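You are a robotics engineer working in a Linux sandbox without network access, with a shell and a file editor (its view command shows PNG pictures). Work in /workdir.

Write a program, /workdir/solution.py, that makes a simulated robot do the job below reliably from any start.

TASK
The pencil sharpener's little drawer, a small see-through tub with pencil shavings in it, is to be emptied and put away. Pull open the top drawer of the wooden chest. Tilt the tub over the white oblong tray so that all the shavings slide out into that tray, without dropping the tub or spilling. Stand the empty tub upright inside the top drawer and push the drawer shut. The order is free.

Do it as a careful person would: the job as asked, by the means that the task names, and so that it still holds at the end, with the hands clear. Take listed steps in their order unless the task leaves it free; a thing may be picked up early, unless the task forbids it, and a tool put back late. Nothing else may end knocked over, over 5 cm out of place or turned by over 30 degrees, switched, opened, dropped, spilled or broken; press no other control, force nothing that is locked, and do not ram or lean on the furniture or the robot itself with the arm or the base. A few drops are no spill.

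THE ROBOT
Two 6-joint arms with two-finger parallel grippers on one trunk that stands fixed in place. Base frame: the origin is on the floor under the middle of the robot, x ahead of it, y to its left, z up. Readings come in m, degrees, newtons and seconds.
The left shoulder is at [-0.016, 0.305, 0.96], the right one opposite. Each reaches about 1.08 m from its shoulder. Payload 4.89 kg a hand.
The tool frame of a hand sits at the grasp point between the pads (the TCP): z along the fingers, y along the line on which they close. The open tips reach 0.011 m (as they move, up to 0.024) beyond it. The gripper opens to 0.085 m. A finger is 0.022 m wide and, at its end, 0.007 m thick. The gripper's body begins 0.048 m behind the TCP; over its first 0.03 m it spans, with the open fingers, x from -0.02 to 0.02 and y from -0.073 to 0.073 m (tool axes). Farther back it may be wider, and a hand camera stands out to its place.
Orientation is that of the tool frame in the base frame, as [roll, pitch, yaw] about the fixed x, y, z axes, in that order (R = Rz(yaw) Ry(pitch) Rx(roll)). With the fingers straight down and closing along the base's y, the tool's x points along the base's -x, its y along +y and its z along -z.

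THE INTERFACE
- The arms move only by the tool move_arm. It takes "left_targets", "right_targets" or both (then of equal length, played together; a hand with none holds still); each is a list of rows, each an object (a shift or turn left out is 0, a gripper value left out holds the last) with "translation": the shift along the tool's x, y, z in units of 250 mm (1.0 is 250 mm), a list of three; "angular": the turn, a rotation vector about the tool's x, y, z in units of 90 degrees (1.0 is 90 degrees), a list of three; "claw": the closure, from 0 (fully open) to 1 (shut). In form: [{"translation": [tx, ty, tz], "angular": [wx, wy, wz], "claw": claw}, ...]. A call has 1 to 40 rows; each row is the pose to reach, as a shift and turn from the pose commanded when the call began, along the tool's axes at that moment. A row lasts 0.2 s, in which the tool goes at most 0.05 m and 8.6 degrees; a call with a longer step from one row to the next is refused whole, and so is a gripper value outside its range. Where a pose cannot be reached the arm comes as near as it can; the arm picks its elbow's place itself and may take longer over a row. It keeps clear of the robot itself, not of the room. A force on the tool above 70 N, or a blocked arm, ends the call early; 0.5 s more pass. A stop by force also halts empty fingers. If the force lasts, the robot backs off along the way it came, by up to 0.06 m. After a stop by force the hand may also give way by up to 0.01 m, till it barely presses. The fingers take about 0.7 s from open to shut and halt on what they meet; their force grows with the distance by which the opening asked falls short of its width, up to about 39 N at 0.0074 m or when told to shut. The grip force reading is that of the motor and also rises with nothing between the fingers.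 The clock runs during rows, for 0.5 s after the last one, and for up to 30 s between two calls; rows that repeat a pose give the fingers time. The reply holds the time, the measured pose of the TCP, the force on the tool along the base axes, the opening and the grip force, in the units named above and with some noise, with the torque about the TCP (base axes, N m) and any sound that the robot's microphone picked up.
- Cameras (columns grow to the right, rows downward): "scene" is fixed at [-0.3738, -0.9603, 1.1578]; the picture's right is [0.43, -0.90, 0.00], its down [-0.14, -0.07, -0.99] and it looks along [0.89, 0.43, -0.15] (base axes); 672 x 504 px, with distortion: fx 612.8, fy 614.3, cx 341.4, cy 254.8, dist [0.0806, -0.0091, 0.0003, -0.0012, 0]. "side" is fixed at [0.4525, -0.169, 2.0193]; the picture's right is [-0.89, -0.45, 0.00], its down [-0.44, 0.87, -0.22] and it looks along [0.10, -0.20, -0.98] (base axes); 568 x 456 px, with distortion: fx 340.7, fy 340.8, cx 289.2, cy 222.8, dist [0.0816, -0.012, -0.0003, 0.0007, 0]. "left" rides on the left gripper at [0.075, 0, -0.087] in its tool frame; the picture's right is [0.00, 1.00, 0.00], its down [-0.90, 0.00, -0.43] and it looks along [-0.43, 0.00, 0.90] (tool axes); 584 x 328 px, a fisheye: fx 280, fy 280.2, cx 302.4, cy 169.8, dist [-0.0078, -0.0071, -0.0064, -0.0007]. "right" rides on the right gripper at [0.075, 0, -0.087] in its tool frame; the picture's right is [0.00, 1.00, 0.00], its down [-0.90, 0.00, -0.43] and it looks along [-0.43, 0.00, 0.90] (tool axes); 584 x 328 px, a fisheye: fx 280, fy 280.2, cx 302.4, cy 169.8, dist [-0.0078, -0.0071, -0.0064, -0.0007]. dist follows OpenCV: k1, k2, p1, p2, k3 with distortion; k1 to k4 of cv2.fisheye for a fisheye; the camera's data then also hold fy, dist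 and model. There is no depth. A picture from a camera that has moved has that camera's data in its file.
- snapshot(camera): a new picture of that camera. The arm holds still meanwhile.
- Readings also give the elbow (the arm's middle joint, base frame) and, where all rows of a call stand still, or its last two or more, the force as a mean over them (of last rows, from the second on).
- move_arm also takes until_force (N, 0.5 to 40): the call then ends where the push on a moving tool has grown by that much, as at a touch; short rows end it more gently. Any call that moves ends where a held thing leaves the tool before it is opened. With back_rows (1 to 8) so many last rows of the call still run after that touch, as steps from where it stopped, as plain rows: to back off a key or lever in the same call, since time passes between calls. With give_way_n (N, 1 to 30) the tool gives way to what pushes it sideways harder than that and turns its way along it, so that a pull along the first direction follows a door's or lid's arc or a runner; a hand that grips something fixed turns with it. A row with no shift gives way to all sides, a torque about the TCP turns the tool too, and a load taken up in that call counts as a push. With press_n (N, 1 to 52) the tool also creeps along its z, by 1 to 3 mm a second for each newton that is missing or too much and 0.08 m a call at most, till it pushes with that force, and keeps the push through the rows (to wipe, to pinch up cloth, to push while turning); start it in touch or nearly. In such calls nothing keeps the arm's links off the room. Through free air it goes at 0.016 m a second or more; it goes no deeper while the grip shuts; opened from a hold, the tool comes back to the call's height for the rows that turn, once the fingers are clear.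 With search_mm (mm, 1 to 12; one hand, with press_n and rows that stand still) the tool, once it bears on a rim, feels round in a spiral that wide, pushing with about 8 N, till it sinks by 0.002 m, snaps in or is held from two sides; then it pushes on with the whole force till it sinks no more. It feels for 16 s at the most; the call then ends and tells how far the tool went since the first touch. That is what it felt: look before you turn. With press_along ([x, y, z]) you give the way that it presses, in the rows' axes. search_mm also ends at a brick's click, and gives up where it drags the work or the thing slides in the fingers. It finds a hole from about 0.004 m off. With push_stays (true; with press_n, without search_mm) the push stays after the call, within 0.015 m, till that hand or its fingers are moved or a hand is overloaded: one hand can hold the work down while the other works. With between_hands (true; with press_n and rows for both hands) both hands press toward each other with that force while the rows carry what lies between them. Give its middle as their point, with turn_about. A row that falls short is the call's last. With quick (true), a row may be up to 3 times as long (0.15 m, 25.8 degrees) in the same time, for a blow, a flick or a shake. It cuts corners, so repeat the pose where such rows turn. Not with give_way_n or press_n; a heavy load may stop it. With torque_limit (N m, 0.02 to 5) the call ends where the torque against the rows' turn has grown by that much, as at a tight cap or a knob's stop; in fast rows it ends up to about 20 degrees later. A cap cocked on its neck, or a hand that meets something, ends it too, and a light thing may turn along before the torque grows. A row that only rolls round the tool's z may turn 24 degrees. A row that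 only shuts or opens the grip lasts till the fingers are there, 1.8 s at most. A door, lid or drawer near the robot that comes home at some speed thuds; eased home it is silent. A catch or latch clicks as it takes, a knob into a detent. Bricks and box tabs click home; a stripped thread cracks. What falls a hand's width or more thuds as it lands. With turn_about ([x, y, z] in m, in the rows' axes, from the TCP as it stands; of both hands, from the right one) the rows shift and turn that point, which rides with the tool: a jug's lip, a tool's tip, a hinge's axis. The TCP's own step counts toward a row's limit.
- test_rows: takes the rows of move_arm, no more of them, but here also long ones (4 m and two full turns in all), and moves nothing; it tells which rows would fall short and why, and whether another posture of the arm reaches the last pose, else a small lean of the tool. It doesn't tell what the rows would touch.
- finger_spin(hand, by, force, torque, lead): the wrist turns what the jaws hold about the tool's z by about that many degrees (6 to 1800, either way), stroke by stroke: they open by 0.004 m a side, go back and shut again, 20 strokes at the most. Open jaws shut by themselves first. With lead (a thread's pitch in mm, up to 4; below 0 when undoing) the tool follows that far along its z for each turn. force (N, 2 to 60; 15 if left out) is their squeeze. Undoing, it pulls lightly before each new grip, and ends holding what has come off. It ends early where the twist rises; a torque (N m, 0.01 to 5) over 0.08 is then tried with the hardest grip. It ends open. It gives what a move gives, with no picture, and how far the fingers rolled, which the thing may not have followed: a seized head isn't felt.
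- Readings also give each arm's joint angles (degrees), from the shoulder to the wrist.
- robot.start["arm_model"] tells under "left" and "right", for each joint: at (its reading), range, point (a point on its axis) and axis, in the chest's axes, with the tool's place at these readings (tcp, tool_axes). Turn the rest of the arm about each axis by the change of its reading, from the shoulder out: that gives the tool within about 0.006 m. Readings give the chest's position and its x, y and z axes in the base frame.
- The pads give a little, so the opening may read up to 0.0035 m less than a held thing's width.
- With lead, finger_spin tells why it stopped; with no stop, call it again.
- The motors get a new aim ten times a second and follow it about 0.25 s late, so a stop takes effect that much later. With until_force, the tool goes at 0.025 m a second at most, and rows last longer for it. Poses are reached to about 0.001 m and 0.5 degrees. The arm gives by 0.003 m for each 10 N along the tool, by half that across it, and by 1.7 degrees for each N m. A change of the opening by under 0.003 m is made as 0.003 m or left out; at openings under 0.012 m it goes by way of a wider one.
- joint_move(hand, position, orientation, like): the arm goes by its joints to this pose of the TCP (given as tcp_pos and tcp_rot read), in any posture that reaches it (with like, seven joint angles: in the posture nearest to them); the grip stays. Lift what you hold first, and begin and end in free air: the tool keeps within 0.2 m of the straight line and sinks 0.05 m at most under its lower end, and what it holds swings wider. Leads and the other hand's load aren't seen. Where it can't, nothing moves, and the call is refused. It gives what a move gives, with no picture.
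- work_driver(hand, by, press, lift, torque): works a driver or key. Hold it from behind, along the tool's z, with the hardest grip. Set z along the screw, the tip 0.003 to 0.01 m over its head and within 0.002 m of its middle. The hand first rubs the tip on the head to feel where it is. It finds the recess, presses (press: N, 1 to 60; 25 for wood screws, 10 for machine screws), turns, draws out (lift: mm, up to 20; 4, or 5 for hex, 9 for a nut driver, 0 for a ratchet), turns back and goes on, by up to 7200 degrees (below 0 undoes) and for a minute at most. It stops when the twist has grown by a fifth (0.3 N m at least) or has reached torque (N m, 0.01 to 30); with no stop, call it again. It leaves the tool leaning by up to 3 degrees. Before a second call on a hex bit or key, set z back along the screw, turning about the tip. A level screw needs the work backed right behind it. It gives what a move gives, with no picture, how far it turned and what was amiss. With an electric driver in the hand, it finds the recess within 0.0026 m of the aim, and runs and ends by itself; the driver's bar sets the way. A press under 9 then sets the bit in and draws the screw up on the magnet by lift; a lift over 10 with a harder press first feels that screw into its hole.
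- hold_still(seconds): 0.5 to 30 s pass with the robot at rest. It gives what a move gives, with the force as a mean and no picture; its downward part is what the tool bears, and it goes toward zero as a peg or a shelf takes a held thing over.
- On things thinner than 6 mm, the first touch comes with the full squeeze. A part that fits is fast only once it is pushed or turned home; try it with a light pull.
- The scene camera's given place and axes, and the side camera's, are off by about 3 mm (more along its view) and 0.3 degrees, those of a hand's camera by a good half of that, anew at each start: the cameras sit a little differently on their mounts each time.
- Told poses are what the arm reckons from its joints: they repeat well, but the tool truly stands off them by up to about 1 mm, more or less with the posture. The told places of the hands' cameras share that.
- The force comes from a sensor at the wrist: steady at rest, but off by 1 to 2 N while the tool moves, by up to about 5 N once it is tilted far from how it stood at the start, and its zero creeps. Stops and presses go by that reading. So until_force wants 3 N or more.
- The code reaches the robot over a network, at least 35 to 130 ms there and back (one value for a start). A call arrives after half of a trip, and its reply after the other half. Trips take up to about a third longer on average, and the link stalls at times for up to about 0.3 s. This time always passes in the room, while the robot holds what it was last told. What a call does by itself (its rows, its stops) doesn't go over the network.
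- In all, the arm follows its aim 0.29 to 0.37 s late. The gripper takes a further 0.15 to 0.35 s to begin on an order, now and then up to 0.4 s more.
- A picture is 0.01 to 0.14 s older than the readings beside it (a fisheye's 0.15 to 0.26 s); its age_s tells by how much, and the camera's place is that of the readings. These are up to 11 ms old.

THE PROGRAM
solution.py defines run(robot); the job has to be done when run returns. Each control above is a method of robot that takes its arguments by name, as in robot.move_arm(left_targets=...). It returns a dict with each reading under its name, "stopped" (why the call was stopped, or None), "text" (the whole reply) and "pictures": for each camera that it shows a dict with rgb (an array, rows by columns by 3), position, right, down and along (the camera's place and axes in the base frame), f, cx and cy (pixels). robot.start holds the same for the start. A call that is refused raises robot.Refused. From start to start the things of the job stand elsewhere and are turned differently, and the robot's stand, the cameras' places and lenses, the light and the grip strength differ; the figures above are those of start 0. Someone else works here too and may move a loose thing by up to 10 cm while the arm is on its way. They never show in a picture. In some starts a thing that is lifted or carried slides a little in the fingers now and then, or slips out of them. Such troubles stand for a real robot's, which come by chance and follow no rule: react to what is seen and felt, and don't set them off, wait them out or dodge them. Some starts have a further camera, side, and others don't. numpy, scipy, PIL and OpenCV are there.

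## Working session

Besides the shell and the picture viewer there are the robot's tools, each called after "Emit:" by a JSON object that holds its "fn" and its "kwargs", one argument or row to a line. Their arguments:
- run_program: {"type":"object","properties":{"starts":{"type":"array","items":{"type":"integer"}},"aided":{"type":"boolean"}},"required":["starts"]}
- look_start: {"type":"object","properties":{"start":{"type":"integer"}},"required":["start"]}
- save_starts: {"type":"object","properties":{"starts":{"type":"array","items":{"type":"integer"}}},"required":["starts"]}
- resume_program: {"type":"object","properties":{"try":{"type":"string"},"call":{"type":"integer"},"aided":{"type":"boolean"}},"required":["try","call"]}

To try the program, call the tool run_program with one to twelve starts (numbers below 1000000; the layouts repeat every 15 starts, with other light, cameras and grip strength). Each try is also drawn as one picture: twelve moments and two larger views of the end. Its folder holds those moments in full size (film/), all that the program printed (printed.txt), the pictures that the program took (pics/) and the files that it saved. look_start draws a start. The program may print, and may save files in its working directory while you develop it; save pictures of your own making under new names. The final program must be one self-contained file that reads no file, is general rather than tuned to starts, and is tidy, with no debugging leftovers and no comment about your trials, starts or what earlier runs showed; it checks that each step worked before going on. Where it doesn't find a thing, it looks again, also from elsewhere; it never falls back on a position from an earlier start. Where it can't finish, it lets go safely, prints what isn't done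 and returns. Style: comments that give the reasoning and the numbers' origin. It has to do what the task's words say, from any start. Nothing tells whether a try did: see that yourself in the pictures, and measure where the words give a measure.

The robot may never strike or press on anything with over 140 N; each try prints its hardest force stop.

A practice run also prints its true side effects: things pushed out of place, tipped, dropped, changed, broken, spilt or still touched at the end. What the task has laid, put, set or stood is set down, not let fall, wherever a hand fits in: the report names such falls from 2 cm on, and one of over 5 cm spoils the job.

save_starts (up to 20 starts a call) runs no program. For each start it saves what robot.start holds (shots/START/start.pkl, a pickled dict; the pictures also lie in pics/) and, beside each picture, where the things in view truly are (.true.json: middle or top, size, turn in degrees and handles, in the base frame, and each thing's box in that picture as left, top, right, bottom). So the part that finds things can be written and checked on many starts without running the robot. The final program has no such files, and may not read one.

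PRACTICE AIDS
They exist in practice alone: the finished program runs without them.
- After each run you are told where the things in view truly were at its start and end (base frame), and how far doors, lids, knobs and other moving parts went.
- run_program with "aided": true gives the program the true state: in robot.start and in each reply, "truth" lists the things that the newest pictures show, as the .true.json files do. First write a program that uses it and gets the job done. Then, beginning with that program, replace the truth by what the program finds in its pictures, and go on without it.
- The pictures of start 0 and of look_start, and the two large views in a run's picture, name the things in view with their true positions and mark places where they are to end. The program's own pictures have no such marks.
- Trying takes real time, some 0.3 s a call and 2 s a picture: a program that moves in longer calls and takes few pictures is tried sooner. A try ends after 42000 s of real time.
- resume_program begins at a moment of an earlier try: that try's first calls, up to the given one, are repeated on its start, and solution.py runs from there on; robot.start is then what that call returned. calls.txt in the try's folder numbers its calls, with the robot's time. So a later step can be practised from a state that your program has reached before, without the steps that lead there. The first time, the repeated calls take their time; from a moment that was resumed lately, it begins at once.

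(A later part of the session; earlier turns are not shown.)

```bash
cd /workdir && wc -l src/*.py && cat src/e_job.py
```

```text
  272 src/a_geo.py
  311 src/b_plan.py
  401 src/c_see.py
   87 src/d_arm.py
  337 src/e_job.py
 1408 total

# ------------------------------------------------------------------- the job
class Slipped(Trouble):
    """The tub is no longer between the jaws."""


def spread(frame, xs, ys, z):
    """Points all over a level oblong."""
    return apply(frame, np.column_stack(grid(np.linspace(*xs, 6), np.linspace(*ys, 6), [z])))


class Job:
    def __init__(self, robot):
        self.arms = Arms(robot)
        self.first = {}
        for camera, picture in robot.start['pictures'].items():
            self.first[camera] = self.look(camera, picture)
        self.room = None
        self.pull = self.knob = None        # the plan for the drawer, and where its knob showed when shut
        self.side = self.grasp = None       # the arm that holds the tub, and how
        self.sighted = None                 # that grasp as its camera last showed it
        self.emptied = self.stowed = self.shut = False

    # ---- looking
    def look(self, camera, picture=None):
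        picture = picture or self.arms.picture(camera)
        if camera in MIRROR:
            return HandView(picture, self.arms.tool(camera), self.arms.width(camera), self.first.get(camera))
        return View(picture, self.first.get(camera))

    def look_at(self, points, distance, toward=Z):
        """A picture of the points by the hand that gets there more easily."""
        arms, boxes, plans = self.arms, self.room.boxes(), []
        for side in MIRROR:
            cost, tool = plan_view(side, arms.joints(side), points, distance, boxes, toward)
            plans.append((cost + 0.7 * arms.resting(side), side, tool))
        cost, side, tool = min(plans, key=lambda plan: plan[0])
        if tool is None:
            raise Trouble('neither hand gets to a place from which to look')
        arms.travel(side, tool, boxes)
        return self.look(side)

    def locate_chest(self):
        """Finds the chest roughly; if the first pictures won't do, the resting hands look round."""
        views = list(self.first.values())
        chest, share = find_chest(views)
        if share < 0.8:
            for side, spin in itertools.product(MIRROR, (-120, 0, 120)):
                self.arms.travel(side, arm_at(side, np.r_[REST[:5], spin])[0], [])
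                views.append(self.look(side))
            chest, share = find_chest(views)
        if share < 0.5:
            raise Trouble('no picture shows the chest')
        self.room = Room(chest)

    def survey(self):
        """Looks down on each half of the top for the tray, the tub and what is in the way."""
        room = self.room
        for toward in ((0, 0, 1), (-0.5, 0, 1), (-0.3, -0.4, 1), (-0.3, 0.4, 1)):
            toward = room.chest[:3, :3] @ toward
            views = [self.look_at(spread(room.chest, (TOP_FRONT, TOP_BACK), ys, TOP_Z), 0.48, toward)
                     for ys in ((-TOP_HALF, 0.06), (-0.2, TOP_HALF))]
            if self.knob is None:
                chest, share = fit(views, TOP_SHAPE, room.chest, (0.05, 0.02, 0.006), of_wood)
                print('DBG top', share, apart(chest, room.chest))
                if share < 0.25:        # half of its outline borders on more oak
                    continue
                room.chest = chest
            top = TopMap(views, room.chest)
            tray, tray_share = top.tray()
            tub, tub_share = top.tub(tray)
            print('DBG survey', tray_share, tub_share, top.unseen())
            if tray_share > 0.45 and tub_share > 0.3:
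                room.tray, room.tub, room.clutter = tray, tub, top.clutter(tray, tub)
                return
        raise Trouble('found no tray, or no upright tub, on the chest')

    # ---- the drawer
    def hold_knob(self):
        arms, room = self.arms, self.room
        side, y, grasp, _ = self.pull
        arms.travel(side, room.drawer() @ grasp @ shift(-KNOB_STANDOFF * Z), room.boxes())
        if self.knob is None:
            knob, share = fit([self.look(side)], KNOB_SHAPE, room.chest @ shift([0, y, KNOB_Z]),
                              (0.02, 0.008, 0.003), freedom=((Y, Z), ()))
            _, aside, height = place(inverse(room.chest) @ knob)
            print('DBG knob', share, aside - y, height - KNOB_Z)
            if share < 0.25 or abs(height - KNOB_Z) > 0.01:
                self.survey()
                return False
            room.chest, self.knob = room.chest @ shift((aside - y) * Y), knob
        tool = room.drawer() @ grasp
        arms.go(side, tool @ shift(-0.03 * Z), 0.02)
        arms.follow(side, tool, 0.01, until_force=8)
        arms.grip(side, 1)
        print('DBG knob grip', arms.width(side), arms.force(side))
        if abs(arms.width(side) - 2 * KNOB_RADIUS) > 0.005:
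            self.release_knob()
            return False
        return True

    def release_knob(self):
        """Lets go, and reads from the knob's place in the picture how far the drawer stands open."""
        arms, room, side = self.arms, self.room, self.pull[0]
        arms.grip(side, 0)
        arms.go(side, arms.tool(side) @ shift(-KNOB_STANDOFF * Z))
        view = self.look(side)
        knob, share = fit([view], KNOB_SHAPE, self.knob @ shift(-room.opening * X),
                          (0.02, 0.008, 0.003), freedom=((Y, Z), ()))
        if share < 0.25:
            raise Trouble('the knob is not where the hand let go of it')
        ray = place(knob) - view.place
        seen = view.place + ray * (self.knob[2, 3] - view.place[2]) / ray[2]
        opening = (place(self.knob) - seen) @ room.chest[:3, 0]
        print('DBG opening felt', room.opening, 'seen', opening, share)
        if abs(opening - room.opening) > 0.006:     # up to that the arm's own reckoning is better
            room.opening = max(opening, 0)

    def slide(self, opening, step, **options):
        side, room = self.pull[0], self.room
        before = self.arms.tool(side)
        stopped = self.arms.follow(side, shift((room.opening - opening) * room.chest[:3, 0]) @ before, step, **options)
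        room.opening += (place(before) - place(self.arms.tool(side))) @ room.chest[:3, 0]
        return stopped

    def open_drawer(self):
        room = self.room
        self.pull = plan_pull(room)
        distance = self.pull[3]
        for _ in range(4):
            if self.hold_knob():
                # Slowly out of the catch; the hand gives way to the runners.
                if not self.slide(min(room.opening + 0.03, distance), 0.01, give_way_n=5):
                    self.slide(distance, 0.015, give_way_n=5)
                self.release_knob()
            if room.opening > distance - 0.015:
                inside = spread(room.drawer(), (INSIDE_X, room.opening), (-INSIDE_HALF, INSIDE_HALF), DRAWER_FLOOR)
                room.contents = drawer_contents(self.look_at(inside, 0.48), room)
                return
        raise Trouble('the drawer came out only %.2f m' % room.opening)

    def shut_drawer(self):
        room = self.room
        for _ in range(4):
            if self.hold_knob():
                # Gently, so that the tub stays upright, and the last bit by feel: into the catch.
                if room.opening < 0.04 or not self.slide(0.03, 0.015, give_way_n=5):
                    for force in (20, 40):
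                        self.slide(-0.015, 0.004, until_force=force)
                        print('DBG pushed', room.opening, self.arms.heard)
                        if 'click' in self.arms.heard:
                            break
                self.release_knob()
            if room.opening < 0.003:
                self.shut = True
                return
        raise Trouble('the drawer stays open by %.3f m' % room.opening)

    # ---- the tub
    def take_tub(self):
        arms, room = self.arms, self.room
        for _ in range(6):
            _, side, grasp = plan_pick(room)
            if side is None:
                raise Trouble('neither arm can both take the tub and tilt it over the tray')
            print('DBG pick', _, side, heading(grasp), lean(grasp))
            arms.travel(side, approach(plan_take(side, grasp, room)[1])[0], room.boxes())
            view = self.look(side)
            tub, share = best_of(fit([view], TUB_SHAPE, room.tub @ turn(Z, angle), (0.015, 0.005, 0.002), of_tub)
                                 for angle in (0, 90, 180, 270))
            far, angle = apart(tub, room.tub)
            print('DBG near', share, far, angle)
            # An outline that only partly lies on the tub scores up to 0.46.
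            if share < (0.35 if far < 0.01 and angle < 4 else 0.52):
                self.survey()
                continue
            room.tub = tub
            tool = plan_take(side, grasp, room)[1]
            if far > 0.02 or angle > 10 or tool is None:
                continue
            arms.go(side, approach(tool)[:2], 0.02)
            stopped = arms.follow(side, tool, 0.01, until_force=6)
            tub, share = fit([self.look(side)], TUB_SHAPE, tub, (0.008, 0.003), of_tub)
            print('DBG at', stopped, share, apart(tub, room.tub))
            if not stopped and share > 0.35 and apart(tub, room.tub)[0] < 0.008:
                arms.grip(side, 1)
                print('DBG grip', arms.width(side), arms.reading[side + '_grasp_force'])
                if 0.071 < arms.width(side) < 0.083:
                    self.side, self.grasp = side, grasp
                    self.sighted = seen_grasp(self.look(side), grasp)[0]
                    self.carry(lifted(self.held()), 0.01)
                    return
                arms.grip(side, 0)
            arms.go(side, approach(tool)[0], 0.02)
            self.survey()
        raise Trouble('got no grip on the tub')

    def held(self):
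        return self.arms.tool(self.side) @ inverse(self.grasp)

    def carry(self, tubs, *pace, **options):
        """Takes the held tub through these poses; tells whether it stopped at a touch that was asked for."""
        stopped = self.arms.follow(self.side, tubs @ self.grasp, *pace, **options)
        if self.arms.width(self.side) < 2 * TUB_Y - 0.005:
            raise Slipped('the tub slipped out of the jaws')
        if stopped and not options:
            raise Trouble('the arm with the tub stopped: ' + stopped)
        return bool(stopped)

    def has_slid(self, view):
        """Whether the tub has moved between the pads; the grasp is then brought up to date."""
        sighted, share = seen_grasp(view, self.sighted)
        far, angle = apart(inverse(sighted), inverse(self.sighted))
        print('DBG held', share, far, angle, self.arms.width(self.side))
        if share < 0.6 or (far < 0.004 and angle < 5):      # within the fit's scatter
            return False
        self.grasp, self.sighted = self.grasp @ inverse(self.sighted) @ sighted, sighted
        return True

    def tray_has_moved(self, view):
        room = self.room
        view.without(self.held(), HELD_TUB)
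        tray, share = fit([view], TRAY_SHAPE, room.tray, (0.02, 0.008, 0.004))
        print('DBG tray', share, apart(tray, room.tray))
        if share < 0.55:
            tray, share = best_of([(tray, share), TopMap([view], room.chest).tray()])
            print('DBG tray search', share, apart(tray, room.tray))
        if share < 0.5:
            self.put_back()
            raise Slipped('lost sight of the tray')
        far, angle = apart(tray, room.tray)
        if far < 0.008 and min(angle, 180 - angle) < 5:
            return False
        room.tray = tray
        return True

    def reach_tray(self):
        """Brings the tub over the tray; gives a pour that suits what the camera shows there."""
        for _ in range(6):
            plans = (plan_pour(self.side, self.grasp, self.held(), self.room, last) for last in POUR_ENDS)
            _, way, tilts, tubs = next((plan for plan in plans if plan[1] is not None), [None] * 4)
            if way is None:
                self.put_back()
                raise Slipped('with this grip the tub cannot be tilted over the tray')
            print('DBG pour', _, tilts[-1])
            self.carry(way, 0.025, 6)
            view = self.look(self.side)
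            if not self.has_slid(view) | self.tray_has_moved(view):
                return tilts, tubs
        raise Trouble('the tub or the tray keeps moving')

    def pour(self):
        for _ in range(3):
            tilts, tubs = self.reach_tray()
            early = tilts <= 60
            self.carry(tubs[early], 0.02, 5)
            self.has_slid(self.look(self.side))
            self.carry(tubs[~early], 0.01, 2.5)     # slowly, so that they trickle
            self.arms.wait(1.5)
            view = self.look(self.side)
            self.has_slid(view)
            left = speckled(view, self.held())
            print('DBG left', left)
            self.emptied = left < 0.025
            self.carry(tubs[::-1], 0.03, 7)
            if self.emptied:
                return
        raise Trouble('shavings stay in the tub')

    def set_down(self, floor):
        """Lowers the tub till it is felt to stand, lets go and lifts the hand out; tells whether it stood."""
        arms, side = self.arms, self.side
        above = self.held()
        self.carry(at_height(above, floor + 0.025), 0.02)
        touched = self.carry(at_height(above, floor - 0.015), 0.004, until_force=4)
        print('DBG touch', touched, self.held()[2, 3] - floor)
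        self.room.tub = at_height(upright(above), floor)
        self.grasp = None
        arms.grip(side, 0)
        arms.go(side, arms.tool(side) @ shift(-0.03 * Z), 0.01)
        arms.go(side, shift((above[2, 3] - floor) * Z) @ arms.tool(side))

    def put_back(self):
        way = plan_carry(self.side, self.grasp, self.held(), lifted(self.room.tub), self.room.boxes(tub=False))[1]
        if way is None:
            raise Trouble('found no way to put the tub back')
        self.carry(way, 0.025, 6)
        self.set_down(TOP_Z)

    def stow(self):
        room = self.room
        for _ in range(4):
            way, tub = plan_stow(self.side, self.grasp, self.held(), room)
            if way is None:
                self.put_back()
                raise Slipped('with this grip the tub does not go into the drawer')
            self.carry(way, 0.03, 7)
            if not self.has_slid(self.look(self.side)):
                break
        self.set_down(DRAWER_FLOOR)
        tub, share = fit([self.look(self.side)], TUB_SHAPE, room.tub, (0.015, 0.006, 0.003), on_grey)
        print('DBG stands', share, apart(tub, room.tub))
        room.tub = None
        self.stowed = True

    def work(self):
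        self.locate_chest()
        self.survey()
        self.open_drawer()
        for _ in range(4):
            try:
                self.take_tub()
                if not self.emptied:
                    self.pour()
                self.stow()
                break
            except Slipped as trouble:
                print('Beginning again with the tub:', trouble)
                self.grasp = None
                self.look(self.side)
                self.arms.grip(self.side, 0)
                self.arms.go(self.side, shift(0.05 * Z) @ self.arms.tool(self.side))
                self.survey()
        else:
            raise Trouble('the tub got away too often')
        self.shut_drawer()
        for side in MIRROR:
            self.arms.rest(side, self.room.boxes())


def run(robot):
    job = Job(robot)
    try:
        job.work()
        print('Done.')
    except (Trouble, robot.Refused) as trouble:
        print('Stopped:', trouble)
```

```bash
cd /workdir && cat src/a_geo.py src/d_arm.py
```

```text
"""Empty the sharpener's tub into the white tray and put it away in the top drawer.

The chest, tub and tray are found by fitting their known shapes to the pictures.
The chest stands at the edge of the arms' reach and in a corner, so every grip,
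the pour and the ways between them are searched for with a model of the arm and
the room. Each thing is looked at again just before it is used, and each step is
checked by the jaws' opening, the wrist's force or a picture.

Lengths are in metres and angles in degrees. A pose is a 4 x 4 matrix.
"""
import copy
import itertools

import cv2
import numpy as np
from scipy import ndimage
from scipy.optimize import least_squares
from scipy.spatial.transform import Rotation, Slerp

X, Y, Z = np.eye(3)

# ---------------------------------------------------------------- the things
# Sizes are measured in pictures projected on the things' own planes.
# The chest's frame lies on the floor under the middle of the top drawer's two
# knobs, with x into the chest and y to the left of someone who faces it.
TOP_Z = 0.84
TOP_FRONT, TOP_BACK, TOP_HALF = 0.014, 0.461, 0.398
FACE_X = 0.024                      # the drawers' fronts
KNOB_Y, KNOB_Z, KNOB_RADIUS = 0.201, 0.75, 0.0165
FRONT_THICK, FRONT_HALF, FRONT_TOP = 0.017, 0.39, 0.807
DRAWER_FLOOR, DRAWER_RIM = 0.717, 0.785
INSIDE_X, INSIDE_HALF = 0.054, 0.343    # the floor begins behind an inner wall
# The tub's frame lies in the middle of its foot; its tab points along -y.
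TUB_X, TUB_Y, TUB_HEIGHT = 0.0375, 0.031, 0.04       # half length, half width
TAB_X, TAB_END, TAB_Z = 0.0155, -0.0455, 0.028
TRAY_X, TRAY_Y, TRAY_HEIGHT = 0.0995, 0.0695, 0.016


class Trouble(Exception):
    """A step did not work; the text says what was seen or felt."""


# ------------------------------------------------------------------ geometry
def unit(v):
    v = np.asarray(v, float)
    return v / np.maximum(np.linalg.norm(v, axis=-1, keepdims=True), 1e-12)


def dot(a, b):
    return (a * b).sum(-1)


def shift(v):
    """Poses that shift by the vectors v."""
    v = np.asarray(v, float)
    pose = np.tile(np.eye(4), v.shape[:-1] + (1, 1))
    pose[..., :3, 3] = v
    return pose


def turn(axis, degrees):
    """Poses that turn by the given angles about one axis (Rodrigues' formula)."""
    angle = np.radians(np.asarray(degrees, float))[..., None, None]
    cross = np.zeros((4, 4))
    cross[:3, :3] = np.cross(np.eye(3), unit(axis))
    return np.eye(4) + np.sin(angle) * cross + (1 - np.cos(angle)) * (cross @ cross)


def axes_pose(place, z, x):
    """Poses from their place and their (orthogonal, unit) z and x axes."""
    pose = shift(place)
    pose[..., :3, :3] = np.stack([x, np.cross(z, x), z], -1)
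    return pose


def apply(pose, points):
    """Points (k x 3) of a pose's frame in the outer frame."""
    return np.asarray(points, float) @ np.swapaxes(pose[..., :3, :3], -1, -2) + pose[..., None, :3, 3]


def place(pose):
    return pose[..., :3, 3]


def heading(pose):
    return np.degrees(np.arctan2(pose[..., 1, 0], pose[..., 0, 0]))


def lean(pose):
    return np.degrees(np.arccos(np.clip(pose[..., 2, 2], -1, 1)))


def apart(a, b):
    """Distance and angle between poses."""
    cosine = ((a[..., :3, :3] * b[..., :3, :3]).sum((-1, -2)) - 1) / 2
    return np.linalg.norm(place(a) - place(b), axis=-1), np.degrees(np.arccos(np.clip(cosine, -1, 1)))


def blend(poses, knots, at):
    """Poses in between the given ones, which lie at the rising values knots."""
    out = shift(np.stack([np.interp(at, knots, c) for c in place(poses).T], -1))
    turns = Slerp(knots, Rotation.from_matrix(poses[:, :3, :3]))
    out[:, :3, :3] = turns(np.clip(at, knots[0], knots[-1])).as_matrix()
    return out


def line(a, b, count=6):
    return blend(np.array([a, b]), [0, 1], np.linspace(0, 1, count))


def grid(*values):
    """All combinations of the values, as one array for each argument."""
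    return [g.ravel() for g in np.meshgrid(*values, indexing='ij')]


inverse = np.linalg.inv

# ------------------------------------------------------------------ the arms
# The right arm, from robot.start["arm_model"] turned back to zero readings; the
# left one is its mirror image. The readings' third joint is fixed and left out.
SHOULDER = np.array([0.06, -0.42, 0.96])
UPPER_ARM, FOREARM, WRIST_ASIDE, WRIST_AHEAD, HAND = 0.425, 0.392, 0.134, 0.10, 0.242
MIRROR = {'right': np.array([1.0, 1, 1]), 'left': np.array([1.0, -1, 1])}
OTHER = {'right': 'left', 'left': 'right'}
# The joints' ranges less a margin. The elbow and the fifth joint also keep away
# from where the arm is straight, folded on itself or free to flip its wrist.
LOWEST = np.array([-165, -60, 10, -60, 14, -173.5])
HIGHEST = np.array([165, 107, 150, 267, 162, 173.5])
# At rest an arm points ahead, drawn in, with the fingers down at 1.17 m.
REST = np.array([0, -25, 105, 80, 90, 0.0])


def joints_for(side, tool):
    """Joint angles for tool poses; out of reach gives a straight elbow."""
    x, z, p = (tool[..., :3, k] * MIRROR[side] for k in (0, 2, 3))
    wrist = p - HAND * z - SHOULDER
    radius = np.maximum(np.hypot(wrist[..., 0], wrist[..., 1]), WRIST_ASIDE)
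    q1 = np.arctan2(wrist[..., 1], wrist[..., 0]) - np.arcsin(WRIST_ASIDE / radius)
    out = np.stack([np.cos(q1), np.sin(q1), 0 * q1], -1)
    q5 = np.arccos(np.clip(dot(z, np.cross(Z, out)), -1, 1))
    dip = np.arctan2(-dot(z, out), -z[..., 2])
    a = np.sqrt(radius ** 2 - WRIST_ASIDE ** 2) - WRIST_AHEAD * np.cos(dip)
    b = wrist[..., 2] + WRIST_AHEAD * np.sin(dip)
    cosine = (a * a + b * b - UPPER_ARM ** 2 - FOREARM ** 2) / (2 * UPPER_ARM * FOREARM)
    q3 = np.arccos(np.clip(cosine, -1, 1))
    q2 = np.arctan2(a, b) - np.arctan2(FOREARM * np.sin(q3), UPPER_ARM + FOREARM * np.cos(q3))
    x0 = Z * np.sin(dip)[..., None] - out * np.cos(dip)[..., None]
    q6 = np.arctan2(dot(x, np.cross(z, x0)), dot(x, x0))
    q = np.degrees(np.stack([q1, q2, q3, q2 + q3 - dip, q5, q6], -1))
    q[..., 3] = (q[..., 3] + 76) % 360 - 76     # wraps in the gap of its range
    return q


def arm_at(side, joints):
    """The tool's pose, and the links as (end, end, radius) from the foot outward."""
    q1, q2, q3, q4, q5, q6 = np.moveaxis(np.radians(joints), -1, 0)[..., None]
    out = X * np.cos(q1) + Y * np.sin(q1)
    aside = np.cross(Z, out)
    foot = SHOULDER + 0 * out
    elbow = foot + UPPER_ARM * (out * np.sin(q2) + Z * np.cos(q2))
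    knuckle = elbow + FOREARM * (out * np.sin(q2 + q3) + Z * np.cos(q2 + q3))
    ahead = out * np.cos(q2 + q3 - q4) - Z * np.sin(q2 + q3 - q4)
    wrist = knuckle + WRIST_ASIDE * aside + WRIST_AHEAD * ahead
    z = aside * np.cos(q5) - np.cross(ahead, aside) * np.sin(q5)
    x = -ahead * np.cos(q6) - np.cross(z, ahead) * np.sin(q6)
    links = [(foot - 0.16 * Z, foot + 0.02 * Z, 0.07),
             (foot + 0.145 * aside, elbow + 0.145 * aside, 0.065),
             (elbow + 0.145 * aside, elbow + 0.02 * aside, 0.065),
             (elbow, knuckle - 0.01 * aside, 0.048),
             (knuckle, wrist - 0.115 * ahead, 0.048),
             (wrist - 0.115 * ahead, wrist - 0.015 * z, 0.048),
             (wrist, wrist + 0.19 * z, 0.09)]       # the last one wraps the whole hand
    m = MIRROR[side]
    return axes_pose((wrist + HAND * z) * m, z * m, x * m), [(a * m, b * m, r) for a, b, r in links]


# The open hand as balls (x, y, z, radius) in the tool's frame, from its outline in
# the pictures: finger pads, knuckles, palm, body, camera and the box opposite.
HAND_BALLS = np.array(
    [(x, y, z, 0.007) for x in (-0.006, 0.006) for y in (-0.048, 0.048) for z in (0.007, -0.016)]
    + [(0, y, z, 0.023) for y in (-0.055, 0.055) for z in (-0.04, -0.07)]
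    + [(0, y, -0.075, 0.033) for y in (-0.018, 0.018)]
    + [(0, 0, z, 0.046) for z in (-0.12, -0.16, -0.20)]
    + [(0.08, y, -0.098, 0.022) for y in (-0.008, 0.008)]
    + [(-0.043, 0, -0.10, 0.025)])
# The tub's corners, the middles of its edges and its tab, in its own frame.
TUB_BALLS = np.array(
    [(x * TUB_X, y * TUB_Y, z, 0.001) for x in (-1, 0, 1) for y in (-1, 0, 1)
     for z in (0, TUB_HEIGHT) if x or y] + [(0, TAB_END, TAB_Z, 0.001)])
LINK_MARGIN = 0.012     # the links' shapes are rougher than the hand's


def balls_with(grasp):
    """The hand's balls and, for a grasp (the tool in the tub's frame), the tub's."""
    if grasp is None:
        return HAND_BALLS
    tub = np.column_stack([apply(inverse(grasp), TUB_BALLS[:, :3]), TUB_BALLS[:, 3]])
    return np.vstack([HAND_BALLS, tub])


def box(pose, xs, ys, zs):
    """A box that spans the given ranges in a pose's frame."""
    low, high = np.sort([xs, ys, zs], axis=1).T
    return inverse(pose @ shift((low + high) / 2)), (high - low) / 2


def box_distance(a_box, points):
    excess = np.abs(apply(a_box[0], points)) - a_box[1]
    return np.linalg.norm(np.maximum(excess, 0), axis=-1) + np.minimum(excess.max(-1), 0)


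def link_distance(link, points):
    a, b = link[0][..., None, :], link[1][..., None, :]
    along = np.clip(dot(points - a, b - a) / dot(b - a, b - a), 0, 1)
    return np.linalg.norm(points - a - along[..., None] * (b - a), axis=-1) - link[2]


# The beam that bears both arms, and the mast behind its middle.
BEAM = box(np.eye(4), (-0.12, 0.18), (-0.55, 0.55), (0.72, 0.80))
MAST = box(np.eye(4), (-0.15, 0.0), (-0.06, 0.06), (0.80, 1.70))
SELF_MARGIN = 0.02      # the robot balks before it touches itself


def clearance(side, joints, boxes, grasp=None, idle=REST):
    """For each posture, the least gap to the boxes and to the robot; -1 beyond a joint's range."""
    tool, links = arm_at(side, joints)
    balls = balls_with(grasp)
    points, radii = [apply(tool, balls[:, :3])], list(balls[:, 3])
    for (a, b, radius), count in zip(links[-2:0:-1], (3, 2, 8, 2, 7)):
        points.append(a[..., None, :] + np.linspace(0, 1, count)[:, None] * (b - a)[..., None, :])
        radii += [radius + LINK_MARGIN] * count
    points, radii = np.concatenate(points, -2), np.array(radii)
    gaps = [(box_distance(b, points) - radii).min(-1) for b in boxes]
    own = [(box_distance(b, points) - radii).min(-1) for b in (BEAM, MAST)]
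    own += [(link_distance(link, points) - radii).min(-1) for link in arm_at(OTHER[side], idle)[1]]
    # The hand and the wrist can meet the arm's foot and upper arm, the hand also its forearm.
    for k, count in ((0, len(balls) + 5), (1, len(balls) + 5), (3, len(balls))):
        own.append((link_distance(links[k], points[..., :count, :]) - radii[:count]).min(-1)
                   + (SELF_MARGIN if k == 3 else 0))
    gap = np.min(gaps + [np.min(own, 0) - SELF_MARGIN], 0)
    return np.where(in_range(joints), gap, -1.0)


def in_range(joints):
    # The robot also balks where the wrist folds the gripper toward the forearm; this bound
    # on the fifth joint lies 2 degrees or more inside what test_rows allows.
    q4, q5, q6 = np.moveaxis(joints[..., 3:], -1, 0)
    folded = np.minimum(145 + 20 * np.sin(np.radians(q6 - 48)) ** 4 - np.maximum(30 - q4, 0), 256 - 0.45 * q4)
    return ((joints >= LOWEST) & (joints <= HIGHEST)).all(-1) & (q5 <= folded)


def strain(joints):
    """Cost of paths (... x steps x 6): grows near the joints' ends, endless past them or at a jump."""
    room = np.minimum(joints - LOWEST, HIGHEST - joints).min(-2)
    cost = (np.maximum(1 - room / np.array([10, 10, 25, 15, 20, 8]), 0) ** 2).sum(-1)
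    jump = np.abs(np.diff(joints, axis=-2)).max((-1, -2), initial=0) > 60
    return np.where((room.min(-1) < 0) | jump, np.inf, cost)


def path_cost(side, tools, boxes, grasp=None):
    """The strain of a path of tool poses; endless where it would touch something."""
    joints = joints_for(side, tools)
    cost = float(strain(joints))
    return cost if np.isfinite(cost) and clearance(side, joints, boxes, grasp).min() >= 0 else np.inf


def cheapest(costs, limit=None):
    """Indices of the finite costs, the least first."""
    order = np.argsort(costs)[:limit]
    return order[np.isfinite(costs[order])]


# -------------------------------------------------------------------- moving
class Arms:
    """Moves either arm along paths of tool poses and keeps the newest readings."""

    def __init__(self, robot):
        self.robot, self.reading = robot, robot.start
        self.heard = ''         # the sounds of the last path

    def tool(self, side):
        pose = shift(self.reading[side + '_tcp_pos'])
        pose[:3, :3] = Rotation.from_euler('xyz', self.reading[side + '_tcp_rot'], degrees=True).as_matrix()
        return pose

    def joints(self, side):
        return np.delete(np.array(self.reading[side + '_joint angles'], float), 2)

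    def width(self, side):
        return self.reading[side + '_width']

    def force(self, side):
        return np.array(self.reading[side + '_contact_force'], float)

    def picture(self, camera):
        return self.robot.snapshot(camera=camera)['pictures'][camera]

    def send(self, side, rows, **options):
        self.reading = self.robot.move_arm(**{side + '_targets': rows}, **options)
        self.heard += ''.join(line for line in self.reading['text'].splitlines() if line.startswith('heard'))
        return self.reading['stopped']

    def grip(self, side, claw):
        self.send(side, [{'claw': claw}] * 2)

    def wait(self, seconds):
        self.reading = self.robot.hold_still(seconds=seconds)

    def follow(self, side, tools, step=0.04, degrees=7.0, **options):
        """Go through the tool poses, a row by so much at most; tells why it was stopped, if so."""
        self.heard = ''
        tools = np.concatenate([self.tool(side)[None], np.reshape(tools, (-1, 4, 4))])
        far, angle = apart(tools[:-1], tools[1:])
        swing = np.abs(np.diff(np.unwrap(joints_for(side, tools), period=360, axis=0), axis=0)).max(-1)
        knots = np.cumsum(np.r_[0, np.max([far / step, angle / degrees, swing / (1.3 * degrees)], 0) + 1e-6])
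        for begin, end in itertools.pairwise(np.linspace(0, knots[-1], int(knots[-1] / 35) + 2)):
            # Each call speeds up and slows down over two rows, and its last row lets the arm settle.
            count = int(end - begin) + 3
            speeds = np.minimum(np.minimum(np.arange(1, count + 1), np.arange(count, 0, -1)), 3)
            at = begin + (end - begin) * np.r_[np.cumsum(speeds) / speeds.sum(), 1]
            rows = [{'translation': (place(pose) / 0.25).tolist(),
                     'angular': (Rotation.from_matrix(pose[:3, :3]).as_rotvec(degrees=True) / 90).tolist()}
                    for pose in inverse(self.tool(side)) @ blend(tools, knots, at)]
            stopped = self.send(side, rows, **options)
            if stopped:
                return stopped
            far, angle = apart(self.tool(side), blend(tools, knots, [end])[0])
            if (far > 0.012 or angle > 4) and 'give_way_n' not in options:
                return 'it fell short by %.3f m and %.0f degrees' % (far, angle)
        return None

    def go(self, side, tools, *pace, **options):
        """As follow, where nothing is expected in the way."""
        stopped = self.follow(side, tools, *pace, **options)
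        if stopped:
            raise Trouble('the %s arm stopped: %s' % (side, stopped))

    def travel(self, side, tool, boxes):
        """Take the empty hand to a pose by a free way, with the other arm at rest."""
        self.rest(OTHER[side], boxes)
        self._by_joints(side, joints_for(side, tool), boxes)

    def resting(self, side):
        return np.abs(self.joints(side) - REST)[:5].max() < 4

    def rest(self, side, boxes):
        if not self.resting(side):
            self._by_joints(side, np.r_[REST[:5], np.clip(self.joints(side)[5], -160, 160)], boxes)

    def _by_joints(self, side, goal, boxes):
        for seed in range(3):       # where the robot balks at one way, another may do
            way = plan_way(side, self.joints(side), goal, boxes, self.joints(OTHER[side]), seed)
            stopped = self.follow(side, arm_at(side, way[1:])[0])
            if not stopped or self.reading['stopped']:
                break
        if stopped:
            raise Trouble('the %s arm stopped: %s' % (side, stopped))
```

```bash
cd /workdir && cat src/b_plan.py
```

```text
# ------------------------------------------------------------------ the room
class Room:
    """Where the things were last seen."""

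    def __init__(self, chest):
        self.chest = chest
        self.opening = 0.0
        self.tub = self.tray = None
        self.contents = []              # boxes round what lies in the open drawer
        # Until the top has been looked at, all of it counts as taken.
        self.clutter = [box(chest, (TOP_FRONT, TOP_BACK), (-TOP_HALF, TOP_HALF), (TOP_Z, TOP_Z + 0.1))]

    def drawer(self):
        return self.chest @ shift(-self.opening * X)

    def boxes(self, tub=True, drawer_floor=True):
        """What the arm has to keep clear of."""
        chest, drawer = self.chest, self.drawer()
        wide, under = (-FRONT_HALF, FRONT_HALF), DRAWER_FLOOR - 0.05
        boxes = self.clutter + self.contents + [
            box(chest, (TOP_FRONT, TOP_BACK), (-TOP_HALF, TOP_HALF), (TOP_Z - 0.025, TOP_Z)),
            box(chest, (FACE_X, TOP_BACK), (-TOP_HALF, TOP_HALF), (0, TOP_Z)),
            box(chest, (TOP_BACK, 2), (-3, 3), (0, 3)),             # the wall behind
            box(chest, (-3, 2), (0.53, 2), (0, 3)),                 # the wall to the left
            box(chest, (-0.40, 0.5), (-2, -0.56), (0, 0.80)),       # the desk with its things
            box(drawer, (FACE_X, FACE_X + FRONT_THICK), wide, (under, FRONT_TOP)),
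            box(drawer, (FACE_X, INSIDE_X), wide, (under, DRAWER_RIM))]
        boxes += [box(drawer, (FACE_X, 0.4), (s * INSIDE_HALF, s * FRONT_HALF), (under, DRAWER_RIM))
                  for s in (-1, 1)]
        if drawer_floor:
            boxes.append(box(drawer, (FACE_X, 0.4), wide, (under, DRAWER_FLOOR)))
        if self.tray is not None:       # its four rims
            for s in (-1, 1):
                boxes.append(box(self.tray, (s * (TRAY_X - 0.008), s * TRAY_X), (-TRAY_Y, TRAY_Y), (0, TRAY_HEIGHT)))
                boxes.append(box(self.tray, (-TRAY_X, TRAY_X), (s * (TRAY_Y - 0.008), s * TRAY_Y), (0, TRAY_HEIGHT)))
        if tub and self.tub is not None:
            boxes.append(box(self.tub, (-TUB_X, TUB_X), (TAB_END, TUB_Y), (0, TUB_HEIGHT)))
        return boxes


# ------------------------------------------------------------------ planning
def plan_way(side, start, goal, boxes, idle, seed):
    """A free way for the empty hand, as joint angles: straight, else by one or two postures between."""
    def through(*stops):
        return np.vstack([np.linspace(a, b, int(np.abs(b - a).max() / 2) + 2)
                          for a, b in zip(stops, stops[1:])])

    def free(way):
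        # Wants a gap of 0.03 m, which near either end may shrink to what that end has.
        gaps = clearance(side, way, boxes, idle=idle)
        gone = np.cumsum(np.r_[0, np.linalg.norm(np.diff(place(arm_at(side, way)[0]), axis=0), axis=1)])
        alone = clearance(side, way, [], idle=idle)
        wanted = np.minimum(gaps[0] + 0.15 * gone, gaps[-1] + 0.15 * (gone[-1] - gone)) - 0.003
        return (alone >= min(alone[0], 0)).all() and (gaps >= np.minimum(np.minimum(wanted, 0.03), alone)).all()

    start = np.clip(start, LOWEST, HIGHEST)
    while not in_range(start):
        start[4] -= 0.5
    random = np.random.default_rng(seed)
    for spread in np.r_[0, np.linspace(5, 50, 300)]:
        # Leaning the upper arm back lifts the hand, which is what mostly helps.
        stops = [start + share * (goal - start) + spread * (random.normal(0, 0.4, 6) - np.eye(6)[1])
                 for share in ((0.5,) if random.random() < 0.5 else (0.1, 0.9))]
        way = through(start, *np.clip(stops, LOWEST, HIGHEST), goal)
        if free(way):
            return way
    raise Trouble('found no free way for the %s arm' % side)


# The hand camera in the tool's frame: z is its view and x the picture's right.
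CAMERA = axes_pose([0.075, 0, -0.087], unit([-0.43, 0, 0.90]), Y)


def plan_view(side, start, points, distance, boxes, toward):
    """Cost and tool pose for a picture of the points, as nearly from the direction toward as can be."""
    target = np.mean(points, 0)
    bearing, slant, roll = grid(np.arange(0, 360, 15), np.arange(0, 61, 6), np.arange(0, 360, 15))
    cameras = (shift(target) @ turn(Z, bearing) @ turn(Y, 180 + slant) @ turn(Z, roll)
               @ shift(-distance * Z) @ turn(X, -10))   # the target shows above the fingers
    tools = cameras @ inverse(CAMERA)
    joints = joints_for(side, tools)
    off = np.degrees(np.arccos(np.clip(unit(place(cameras) - target) @ unit(toward), -1, 1)))
    # The picture is wide above the fingertips and narrow between them.
    across, down = np.degrees(np.arcsin(unit(apply(inverse(cameras), points))[..., :2])).transpose(2, 0, 1)
    missed = (np.abs(down) > 29) | (np.abs(across) > np.where(down < 5, 48, 17))
    costs = strain(joints[:, None]) + off / 15 + 5 * missed.mean(-1) + np.abs(joints - start).sum(-1) / 400
    order = cheapest(costs, 600)
    free = order[clearance(side, joints[order], boxes) > 0.015] if len(order) else order
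    return (costs[free[0]], tools[free[0]]) if len(free) else (np.inf, None)


PULL = 0.30             # the runners end at 0.343 m
KNOB_STANDOFF = 0.07


def leaning(degrees):
    """The tool with its fingers leaning from straight down toward +x, its camera on top."""
    return turn(Y, -np.asarray(degrees, float)) @ turn(X, 180)


def plan_pull(room):
    """The arm, knob and grasp that open the drawer farthest, and how far that is."""
    # The drawer is as high as the robot's beam and has to stop short of it.
    front = [(FACE_X, y, KNOB_Z) for y in np.linspace(-FRONT_HALF, FRONT_HALF, 79)]
    front += [(-0.008, y, KNOB_Z) for y in (-KNOB_Y, KNOB_Y)]
    steps = np.arange(0, PULL + 0.001, 0.01)
    drawers = room.chest @ shift(-steps[:, None] * X)
    drawers = drawers[np.cumprod(box_distance(BEAM, apply(drawers, front)).min(-1) > 0.018) > 0]
    shut = Room(room.chest)
    shut.tub, shut.tray, shut.clutter = room.tub, room.tray, room.clutter
    boxes, best = shut.boxes(), (np.inf,)
    for side, y, tilt, roll, flip in itertools.product(
            MIRROR, (-KNOB_Y, KNOB_Y), (32, 40, 50, 65), (0, -25, 25, -50, 50), (180, 0)):
        # The jaws close across the knob's head. Shut that far, their pads' middle lies
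        # 0.007 m beyond the TCP, and their tips then stay clear of the drawer's front.
        grasp = shift([0, y, KNOB_Z]) @ turn(X, roll) @ leaning(tilt) @ turn(Z, flip) @ shift(-0.007 * Z)
        tools = drawers @ grasp
        cost = path_cost(side, line(tools[0] @ shift(-KNOB_STANDOFF * Z), tools[0]), boxes)
        if not np.isfinite(cost):
            continue
        joints = joints_for(side, np.stack([tools, tools @ shift(-KNOB_STANDOFF * Z)]))
        count = int(np.cumprod((clearance(side, joints, boxes) >= 0).all(0)).sum())
        if count:
            cost += strain(joints[:, :count]).max() + 40 * (PULL - steps[count - 1])
            cost += abs(tilt - 50) / 40 + abs(roll) / 60
            best = min(best, (cost, side, y, grasp, steps[count - 1]), key=lambda b: b[0])
    if not np.isfinite(best[0]):
        raise Trouble('neither arm reaches a knob of the top drawer')
    return best[1:]


TUB_STANDOFF = 0.075
CARRY_Z = TOP_Z + TRAY_HEIGHT + 0.016       # the tub's foot just clears the tray's rim
# Tilts of the tub. The shavings slide from a slope of about 30 degrees on, which puts their
# flow between the first two. A corner's groove holds the last ones up to a slope of 40 degrees,
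# so the pour goes on to 50 wherever the arm reaches that far.
FLOW_BEGINS, FLOW_ENDS, POUR_ENDS = 78, 116, (140, 130)


def tub_grasp(bearing, tilt):
    """The tool in the tub's frame, its jaws round the outside, pointing along the bearing.

    Pointing across the tub they take its two short walls (0.076 m); pointing along it, a
    long wall and the tab's end (0.078 m). The hand leans, so that it is still above the
    top after the pour's turn, and so that its camera looks into the tub.
    """
    middle = (0, (TAB_END + TUB_Y) / 2, TAB_Z - 0.001) if bearing % 180 == 0 else (0, 0, 0.022)
    return shift(middle) @ turn(Z, bearing) @ shift(-0.002 * X) @ leaning(tilt)


def approach(tool):
    return line(tool @ shift(-TUB_STANDOFF * Z), tool)


def upright(tub):
    return shift(place(tub)) @ turn(Z, heading(tub))


def at_height(pose, z):
    return shift((z - place(pose)[..., 2:]) * Z) @ pose


def plan_carry(side, grasp, start, goal, boxes):
    """Tub poses from a nearly upright pose to an upright one, and their cost: as low as is free."""
    swing = (heading(goal) - heading(start) + 180) % 360 - 180
    share = np.linspace(0, 1, 25)
    a, b = place(start), place(goal)
    righting = line(inverse(upright(start)) @ start, np.eye(4), len(share))
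    inward = unit((SHOULDER * MIRROR[side] - (a + b) / 2) * (X + Y))
    for rise, bow, angle in itertools.product((0, 0.03, 0.075), (0, 0.06, 0.14),
                                              (swing, swing - np.copysign(360, swing))):
        # A bow toward the shoulder gives the wrist room to come round.
        places = a + share[:, None] * (b - a) + bow * np.sin(np.pi * share)[:, None] * inward
        over = at_height(shift(places) @ turn(Z, heading(start) + share * angle), max(a[2], b[2]) + rise) @ righting
        tubs = np.concatenate([line(start, over[0], 3), over, line(over[-1], goal, 3)])
        cost = path_cost(side, tubs @ grasp, boxes, grasp)
        if np.isfinite(cost):
            return cost / 2 + 15 * rise + 5 * bow + abs(angle) / 300, tubs
    return np.inf, None


def pour_poses(grasp, aside, tilts):
    """Tub poses that pour toward +x with the lip over the origin, each as low as the hand allows.

    The lip is the wall away from the hand or, turned aside from that, one of its corners.
    Also gives the lip's heights above the top.
    """
    ahead = np.degrees(np.arctan2(grasp[0, 1], -grasp[1, 1]))
    bearing = 90 * np.round(ahead / 90) + aside
    way = np.array([np.cos(np.radians(bearing)), np.sin(np.radians(bearing))])
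    lip = np.r_[np.clip(2 * way, -1, 1) * (TUB_X, TUB_Y), TUB_HEIGHT]
    tubs = turn(Y, tilts) @ turn(Z, -bearing) @ shift(-lip)
    balls = balls_with(grasp)
    lowest = (apply(tubs @ grasp, balls[:, :3])[..., 2] - balls[:, 3]).min(-1)
    # All stays over the tray's rim and, late in the pour, over a heap of 0.03 m.
    heights = np.interp(tilts, [FLOW_BEGINS, FLOW_ENDS], [CARRY_Z - TOP_Z, 0.036]) - lowest
    return shift(heights[:, None] * Z) @ tubs, heights


def plan_pour(side, grasp, start, room, last):
    """The cheapest pour up to the last tilt for a tub held at start: cost, way there, tilts and tub poses."""
    boxes = room.boxes(tub=False)
    tilts = np.linspace(0, last, 29)
    # Poured on one spot the shavings would stand higher than the tray's rim, so they are strewn
    # along it, either way: about its middle or, in a far tray, nearer, yet 0.04 m from the rim.
    # They land 0.013 m ahead of the lip.
    near = unit((SHOULDER * MIRROR[side] - place(room.tray)) @ room.tray[:3, :3] * (X + Y))
    nearer, way, facing, sweep = grid((0, 0.012, 0.025, 0.045), (-1, 1), np.arange(0, 360, 10), np.arange(-120, 121, 30))
    along = np.outer(way, np.interp(tilts, (FLOW_BEGINS, FLOW_ENDS), (-0.033, 0.033)))
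    limit = np.array([TRAY_X - 0.042, TRAY_Y - 0.042, 0])
    spots = np.clip(nearer[:, None, None] * near + along[..., None] * X, -limit, limit)
    frames = room.tray @ shift(spots) @ turn(Z, facing[:, None] + sweep[:, None] * tilts / last) @ shift(-0.013 * X)
    pours, costs = [], []
    for aside in (0, -25, 25, -45, 45, -60, 60):    # beyond 60 degrees they would run over a finger
        tubs, heights = pour_poses(grasp, aside, tilts)
        some = joints_for(side, frames[:, ::7] @ (tubs[::7] @ grasp))
        hopeful = ((some > LOWEST - 8) & (some < HIGHEST + 8)).all((-1, -2))
        tubs = frames[hopeful] @ tubs
        # With the hand near level the forearm's end hangs below it. Where that is over
        # the top, the tub has to be held higher by as much.
        *ends, radius = arm_at(side, joints_for(side, tubs @ grasp))[1][4]
        lack = TOP_Z + radius + LINK_MARGIN + 0.003 - np.min(ends, 0)[..., 2]
        for rise in (0 * lack, np.maximum(lack, 0), np.maximum(lack + TRAY_HEIGHT, 0.02 * tilts / last)):
            fall = (heights + rise)[:, (tilts > FLOW_BEGINS) & (tilts < FLOW_ENDS)].mean(-1)
            pours.append(shift(rise[..., None] * Z) @ tubs)
            costs.append(strain(joints_for(side, pours[-1] @ grasp)) + 25 * (fall - 0.04) + rise.max(-1)
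                         + (2000 * nearer ** 2 + np.abs(sweep) / 150)[hopeful])
    pours, costs, best = np.concatenate(pours), np.concatenate(costs), (np.inf, None, tilts, None)
    order = cheapest(costs, 4000)
    for step in (-1, -6, 0):            # most fail at one of these, and that is quickly seen
        order = order[clearance(side, joints_for(side, pours[order, step] @ grasp), boxes, grasp) >= 0]
    carries = {}
    for k in order:
        if costs[k] >= best[0] - 0.2 or len(carries) > 40:
            break
        key = pours[k, 0].round(3).tobytes()
        if costs[k] + carries.get(key, (0,))[0] < best[0] and np.isfinite(path_cost(side, pours[k] @ grasp, boxes, grasp)):
            if key not in carries:
                carries[key] = plan_carry(side, grasp, start, pours[k, 0], boxes)
            best = min(best, (costs[k] + carries[key][0], carries[key][1], tilts, pours[k]), key=lambda b: b[0])
    return best


def lifted(tub):
    """A held tub's pose once its lowest point is at the carrying height."""
    return shift((CARRY_Z - apply(tub, TUB_BALLS[:, :3])[:, 2].min()) * Z) @ tub


def plan_take(side, grasp, room):
    """Cost and tool pose for taking the tub with a grasp.

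    With the camera on top and the fingers pointing straight away from the shoulder, the last
    joint would be in the gap of its range. Then the hand comes rolled by a few degrees, which
    costs 3 mm of the opening at most, and the jaws turn the tub as they shut.
    """
    for roll in (0, -2, 2, -3.5, 3.5, -5, 5, -6, 6, -7, 7, -8, 8):
        tool = room.tub @ grasp @ turn(Z, roll)
        tools = np.concatenate([approach(tool), line(tool, lifted(tool @ inverse(grasp)) @ grasp)])
        cost = path_cost(side, tools, room.boxes(tub=False))
        if np.isfinite(cost):
            return cost + 0.3 * abs(roll), tool
    return np.inf, None


def tub_grasps(room):
    """All free grasps of the tub as (cost, side, grasp, tool), the cheapest first."""
    found = []
    for side, bearing, tilt in itertools.product(MIRROR, (0, 90, 180, 270), (38, 46, 54, 62)):
        grasp = tub_grasp(bearing, tilt)
        cost, tool = plan_take(side, grasp, room)
        if tool is not None:    # two walls hold better than a wall and the tab
            found.append((cost + 1.0 * (bearing % 180 == 0) + abs(tilt - 54) / 40, side, grasp, tool))
    return sorted(found, key=lambda f: f[0])


def plan_pick(room):
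    """The arm and grasp that take the tub, pour it and put it away at the least cost."""
    best, grasps = (np.inf, None, None), tub_grasps(room)
    for (last, penalty), (cost, side, grasp, tool) in itertools.product(zip(POUR_ENDS, (0, 3)), grasps):
        if cost + penalty + 0.3 < best[0]:      # a smaller gain is not worth the search
            pouring, _, _, tubs = plan_pour(side, grasp, lifted(tool @ inverse(grasp)), room, last)
            if cost + penalty + pouring < best[0] and plan_stow(side, grasp, tubs[0], room)[0] is not None:
                best = cost + penalty + pouring, side, grasp
    return best


def plan_stow(side, grasp, start, room):
    """The way to above the roomiest place in the open drawer, and the tub's pose on its floor."""
    boxes = room.boxes(tub=False)
    x, y, facing = grid(np.arange(0.115, room.opening - 0.02, 0.01), np.arange(-0.27, 0.28, 0.03), np.arange(0, 360, 15))
    tubs = room.drawer() @ shift(np.column_stack([x, y, 0 * x + DRAWER_FLOOR])) @ turn(Z, facing)
    low = at_height(tubs, DRAWER_FLOOR + 0.005) @ grasp
    stages = [at_height(tubs, z) @ grasp for z in np.linspace(CARRY_Z, DRAWER_FLOOR + 0.005, 7)]
    joints = joints_for(side, np.stack(stages + [low @ shift(-0.03 * Z)], 1))
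    costs = strain(joints) + np.linalg.norm(place(tubs) - place(start), axis=-1)
    costs += np.abs(joints[:, 0] - joints_for(side, start @ grasp)).max(-1) / 200
    walls = room.boxes(tub=False, drawer_floor=False)
    order = cheapest(costs)
    order = order[clearance(side, joints[order, -2], walls, grasp) > 0.004]
    gaps = clearance(side, joints[order], walls, grasp).min(-1)
    costs = np.where(gaps > 0.004, costs[order] + 100 * np.maximum(0.03 - gaps, 0), np.inf)
    tried = set()
    for k in order[cheapest(costs)]:
        if (y[k], facing[k]) not in tried:
            tried.add((y[k], facing[k]))
            way = plan_carry(side, grasp, start, at_height(tubs[k], CARRY_Z), boxes)[1]
            if way is not None:
                return way, tubs[k]
    return None, None
```

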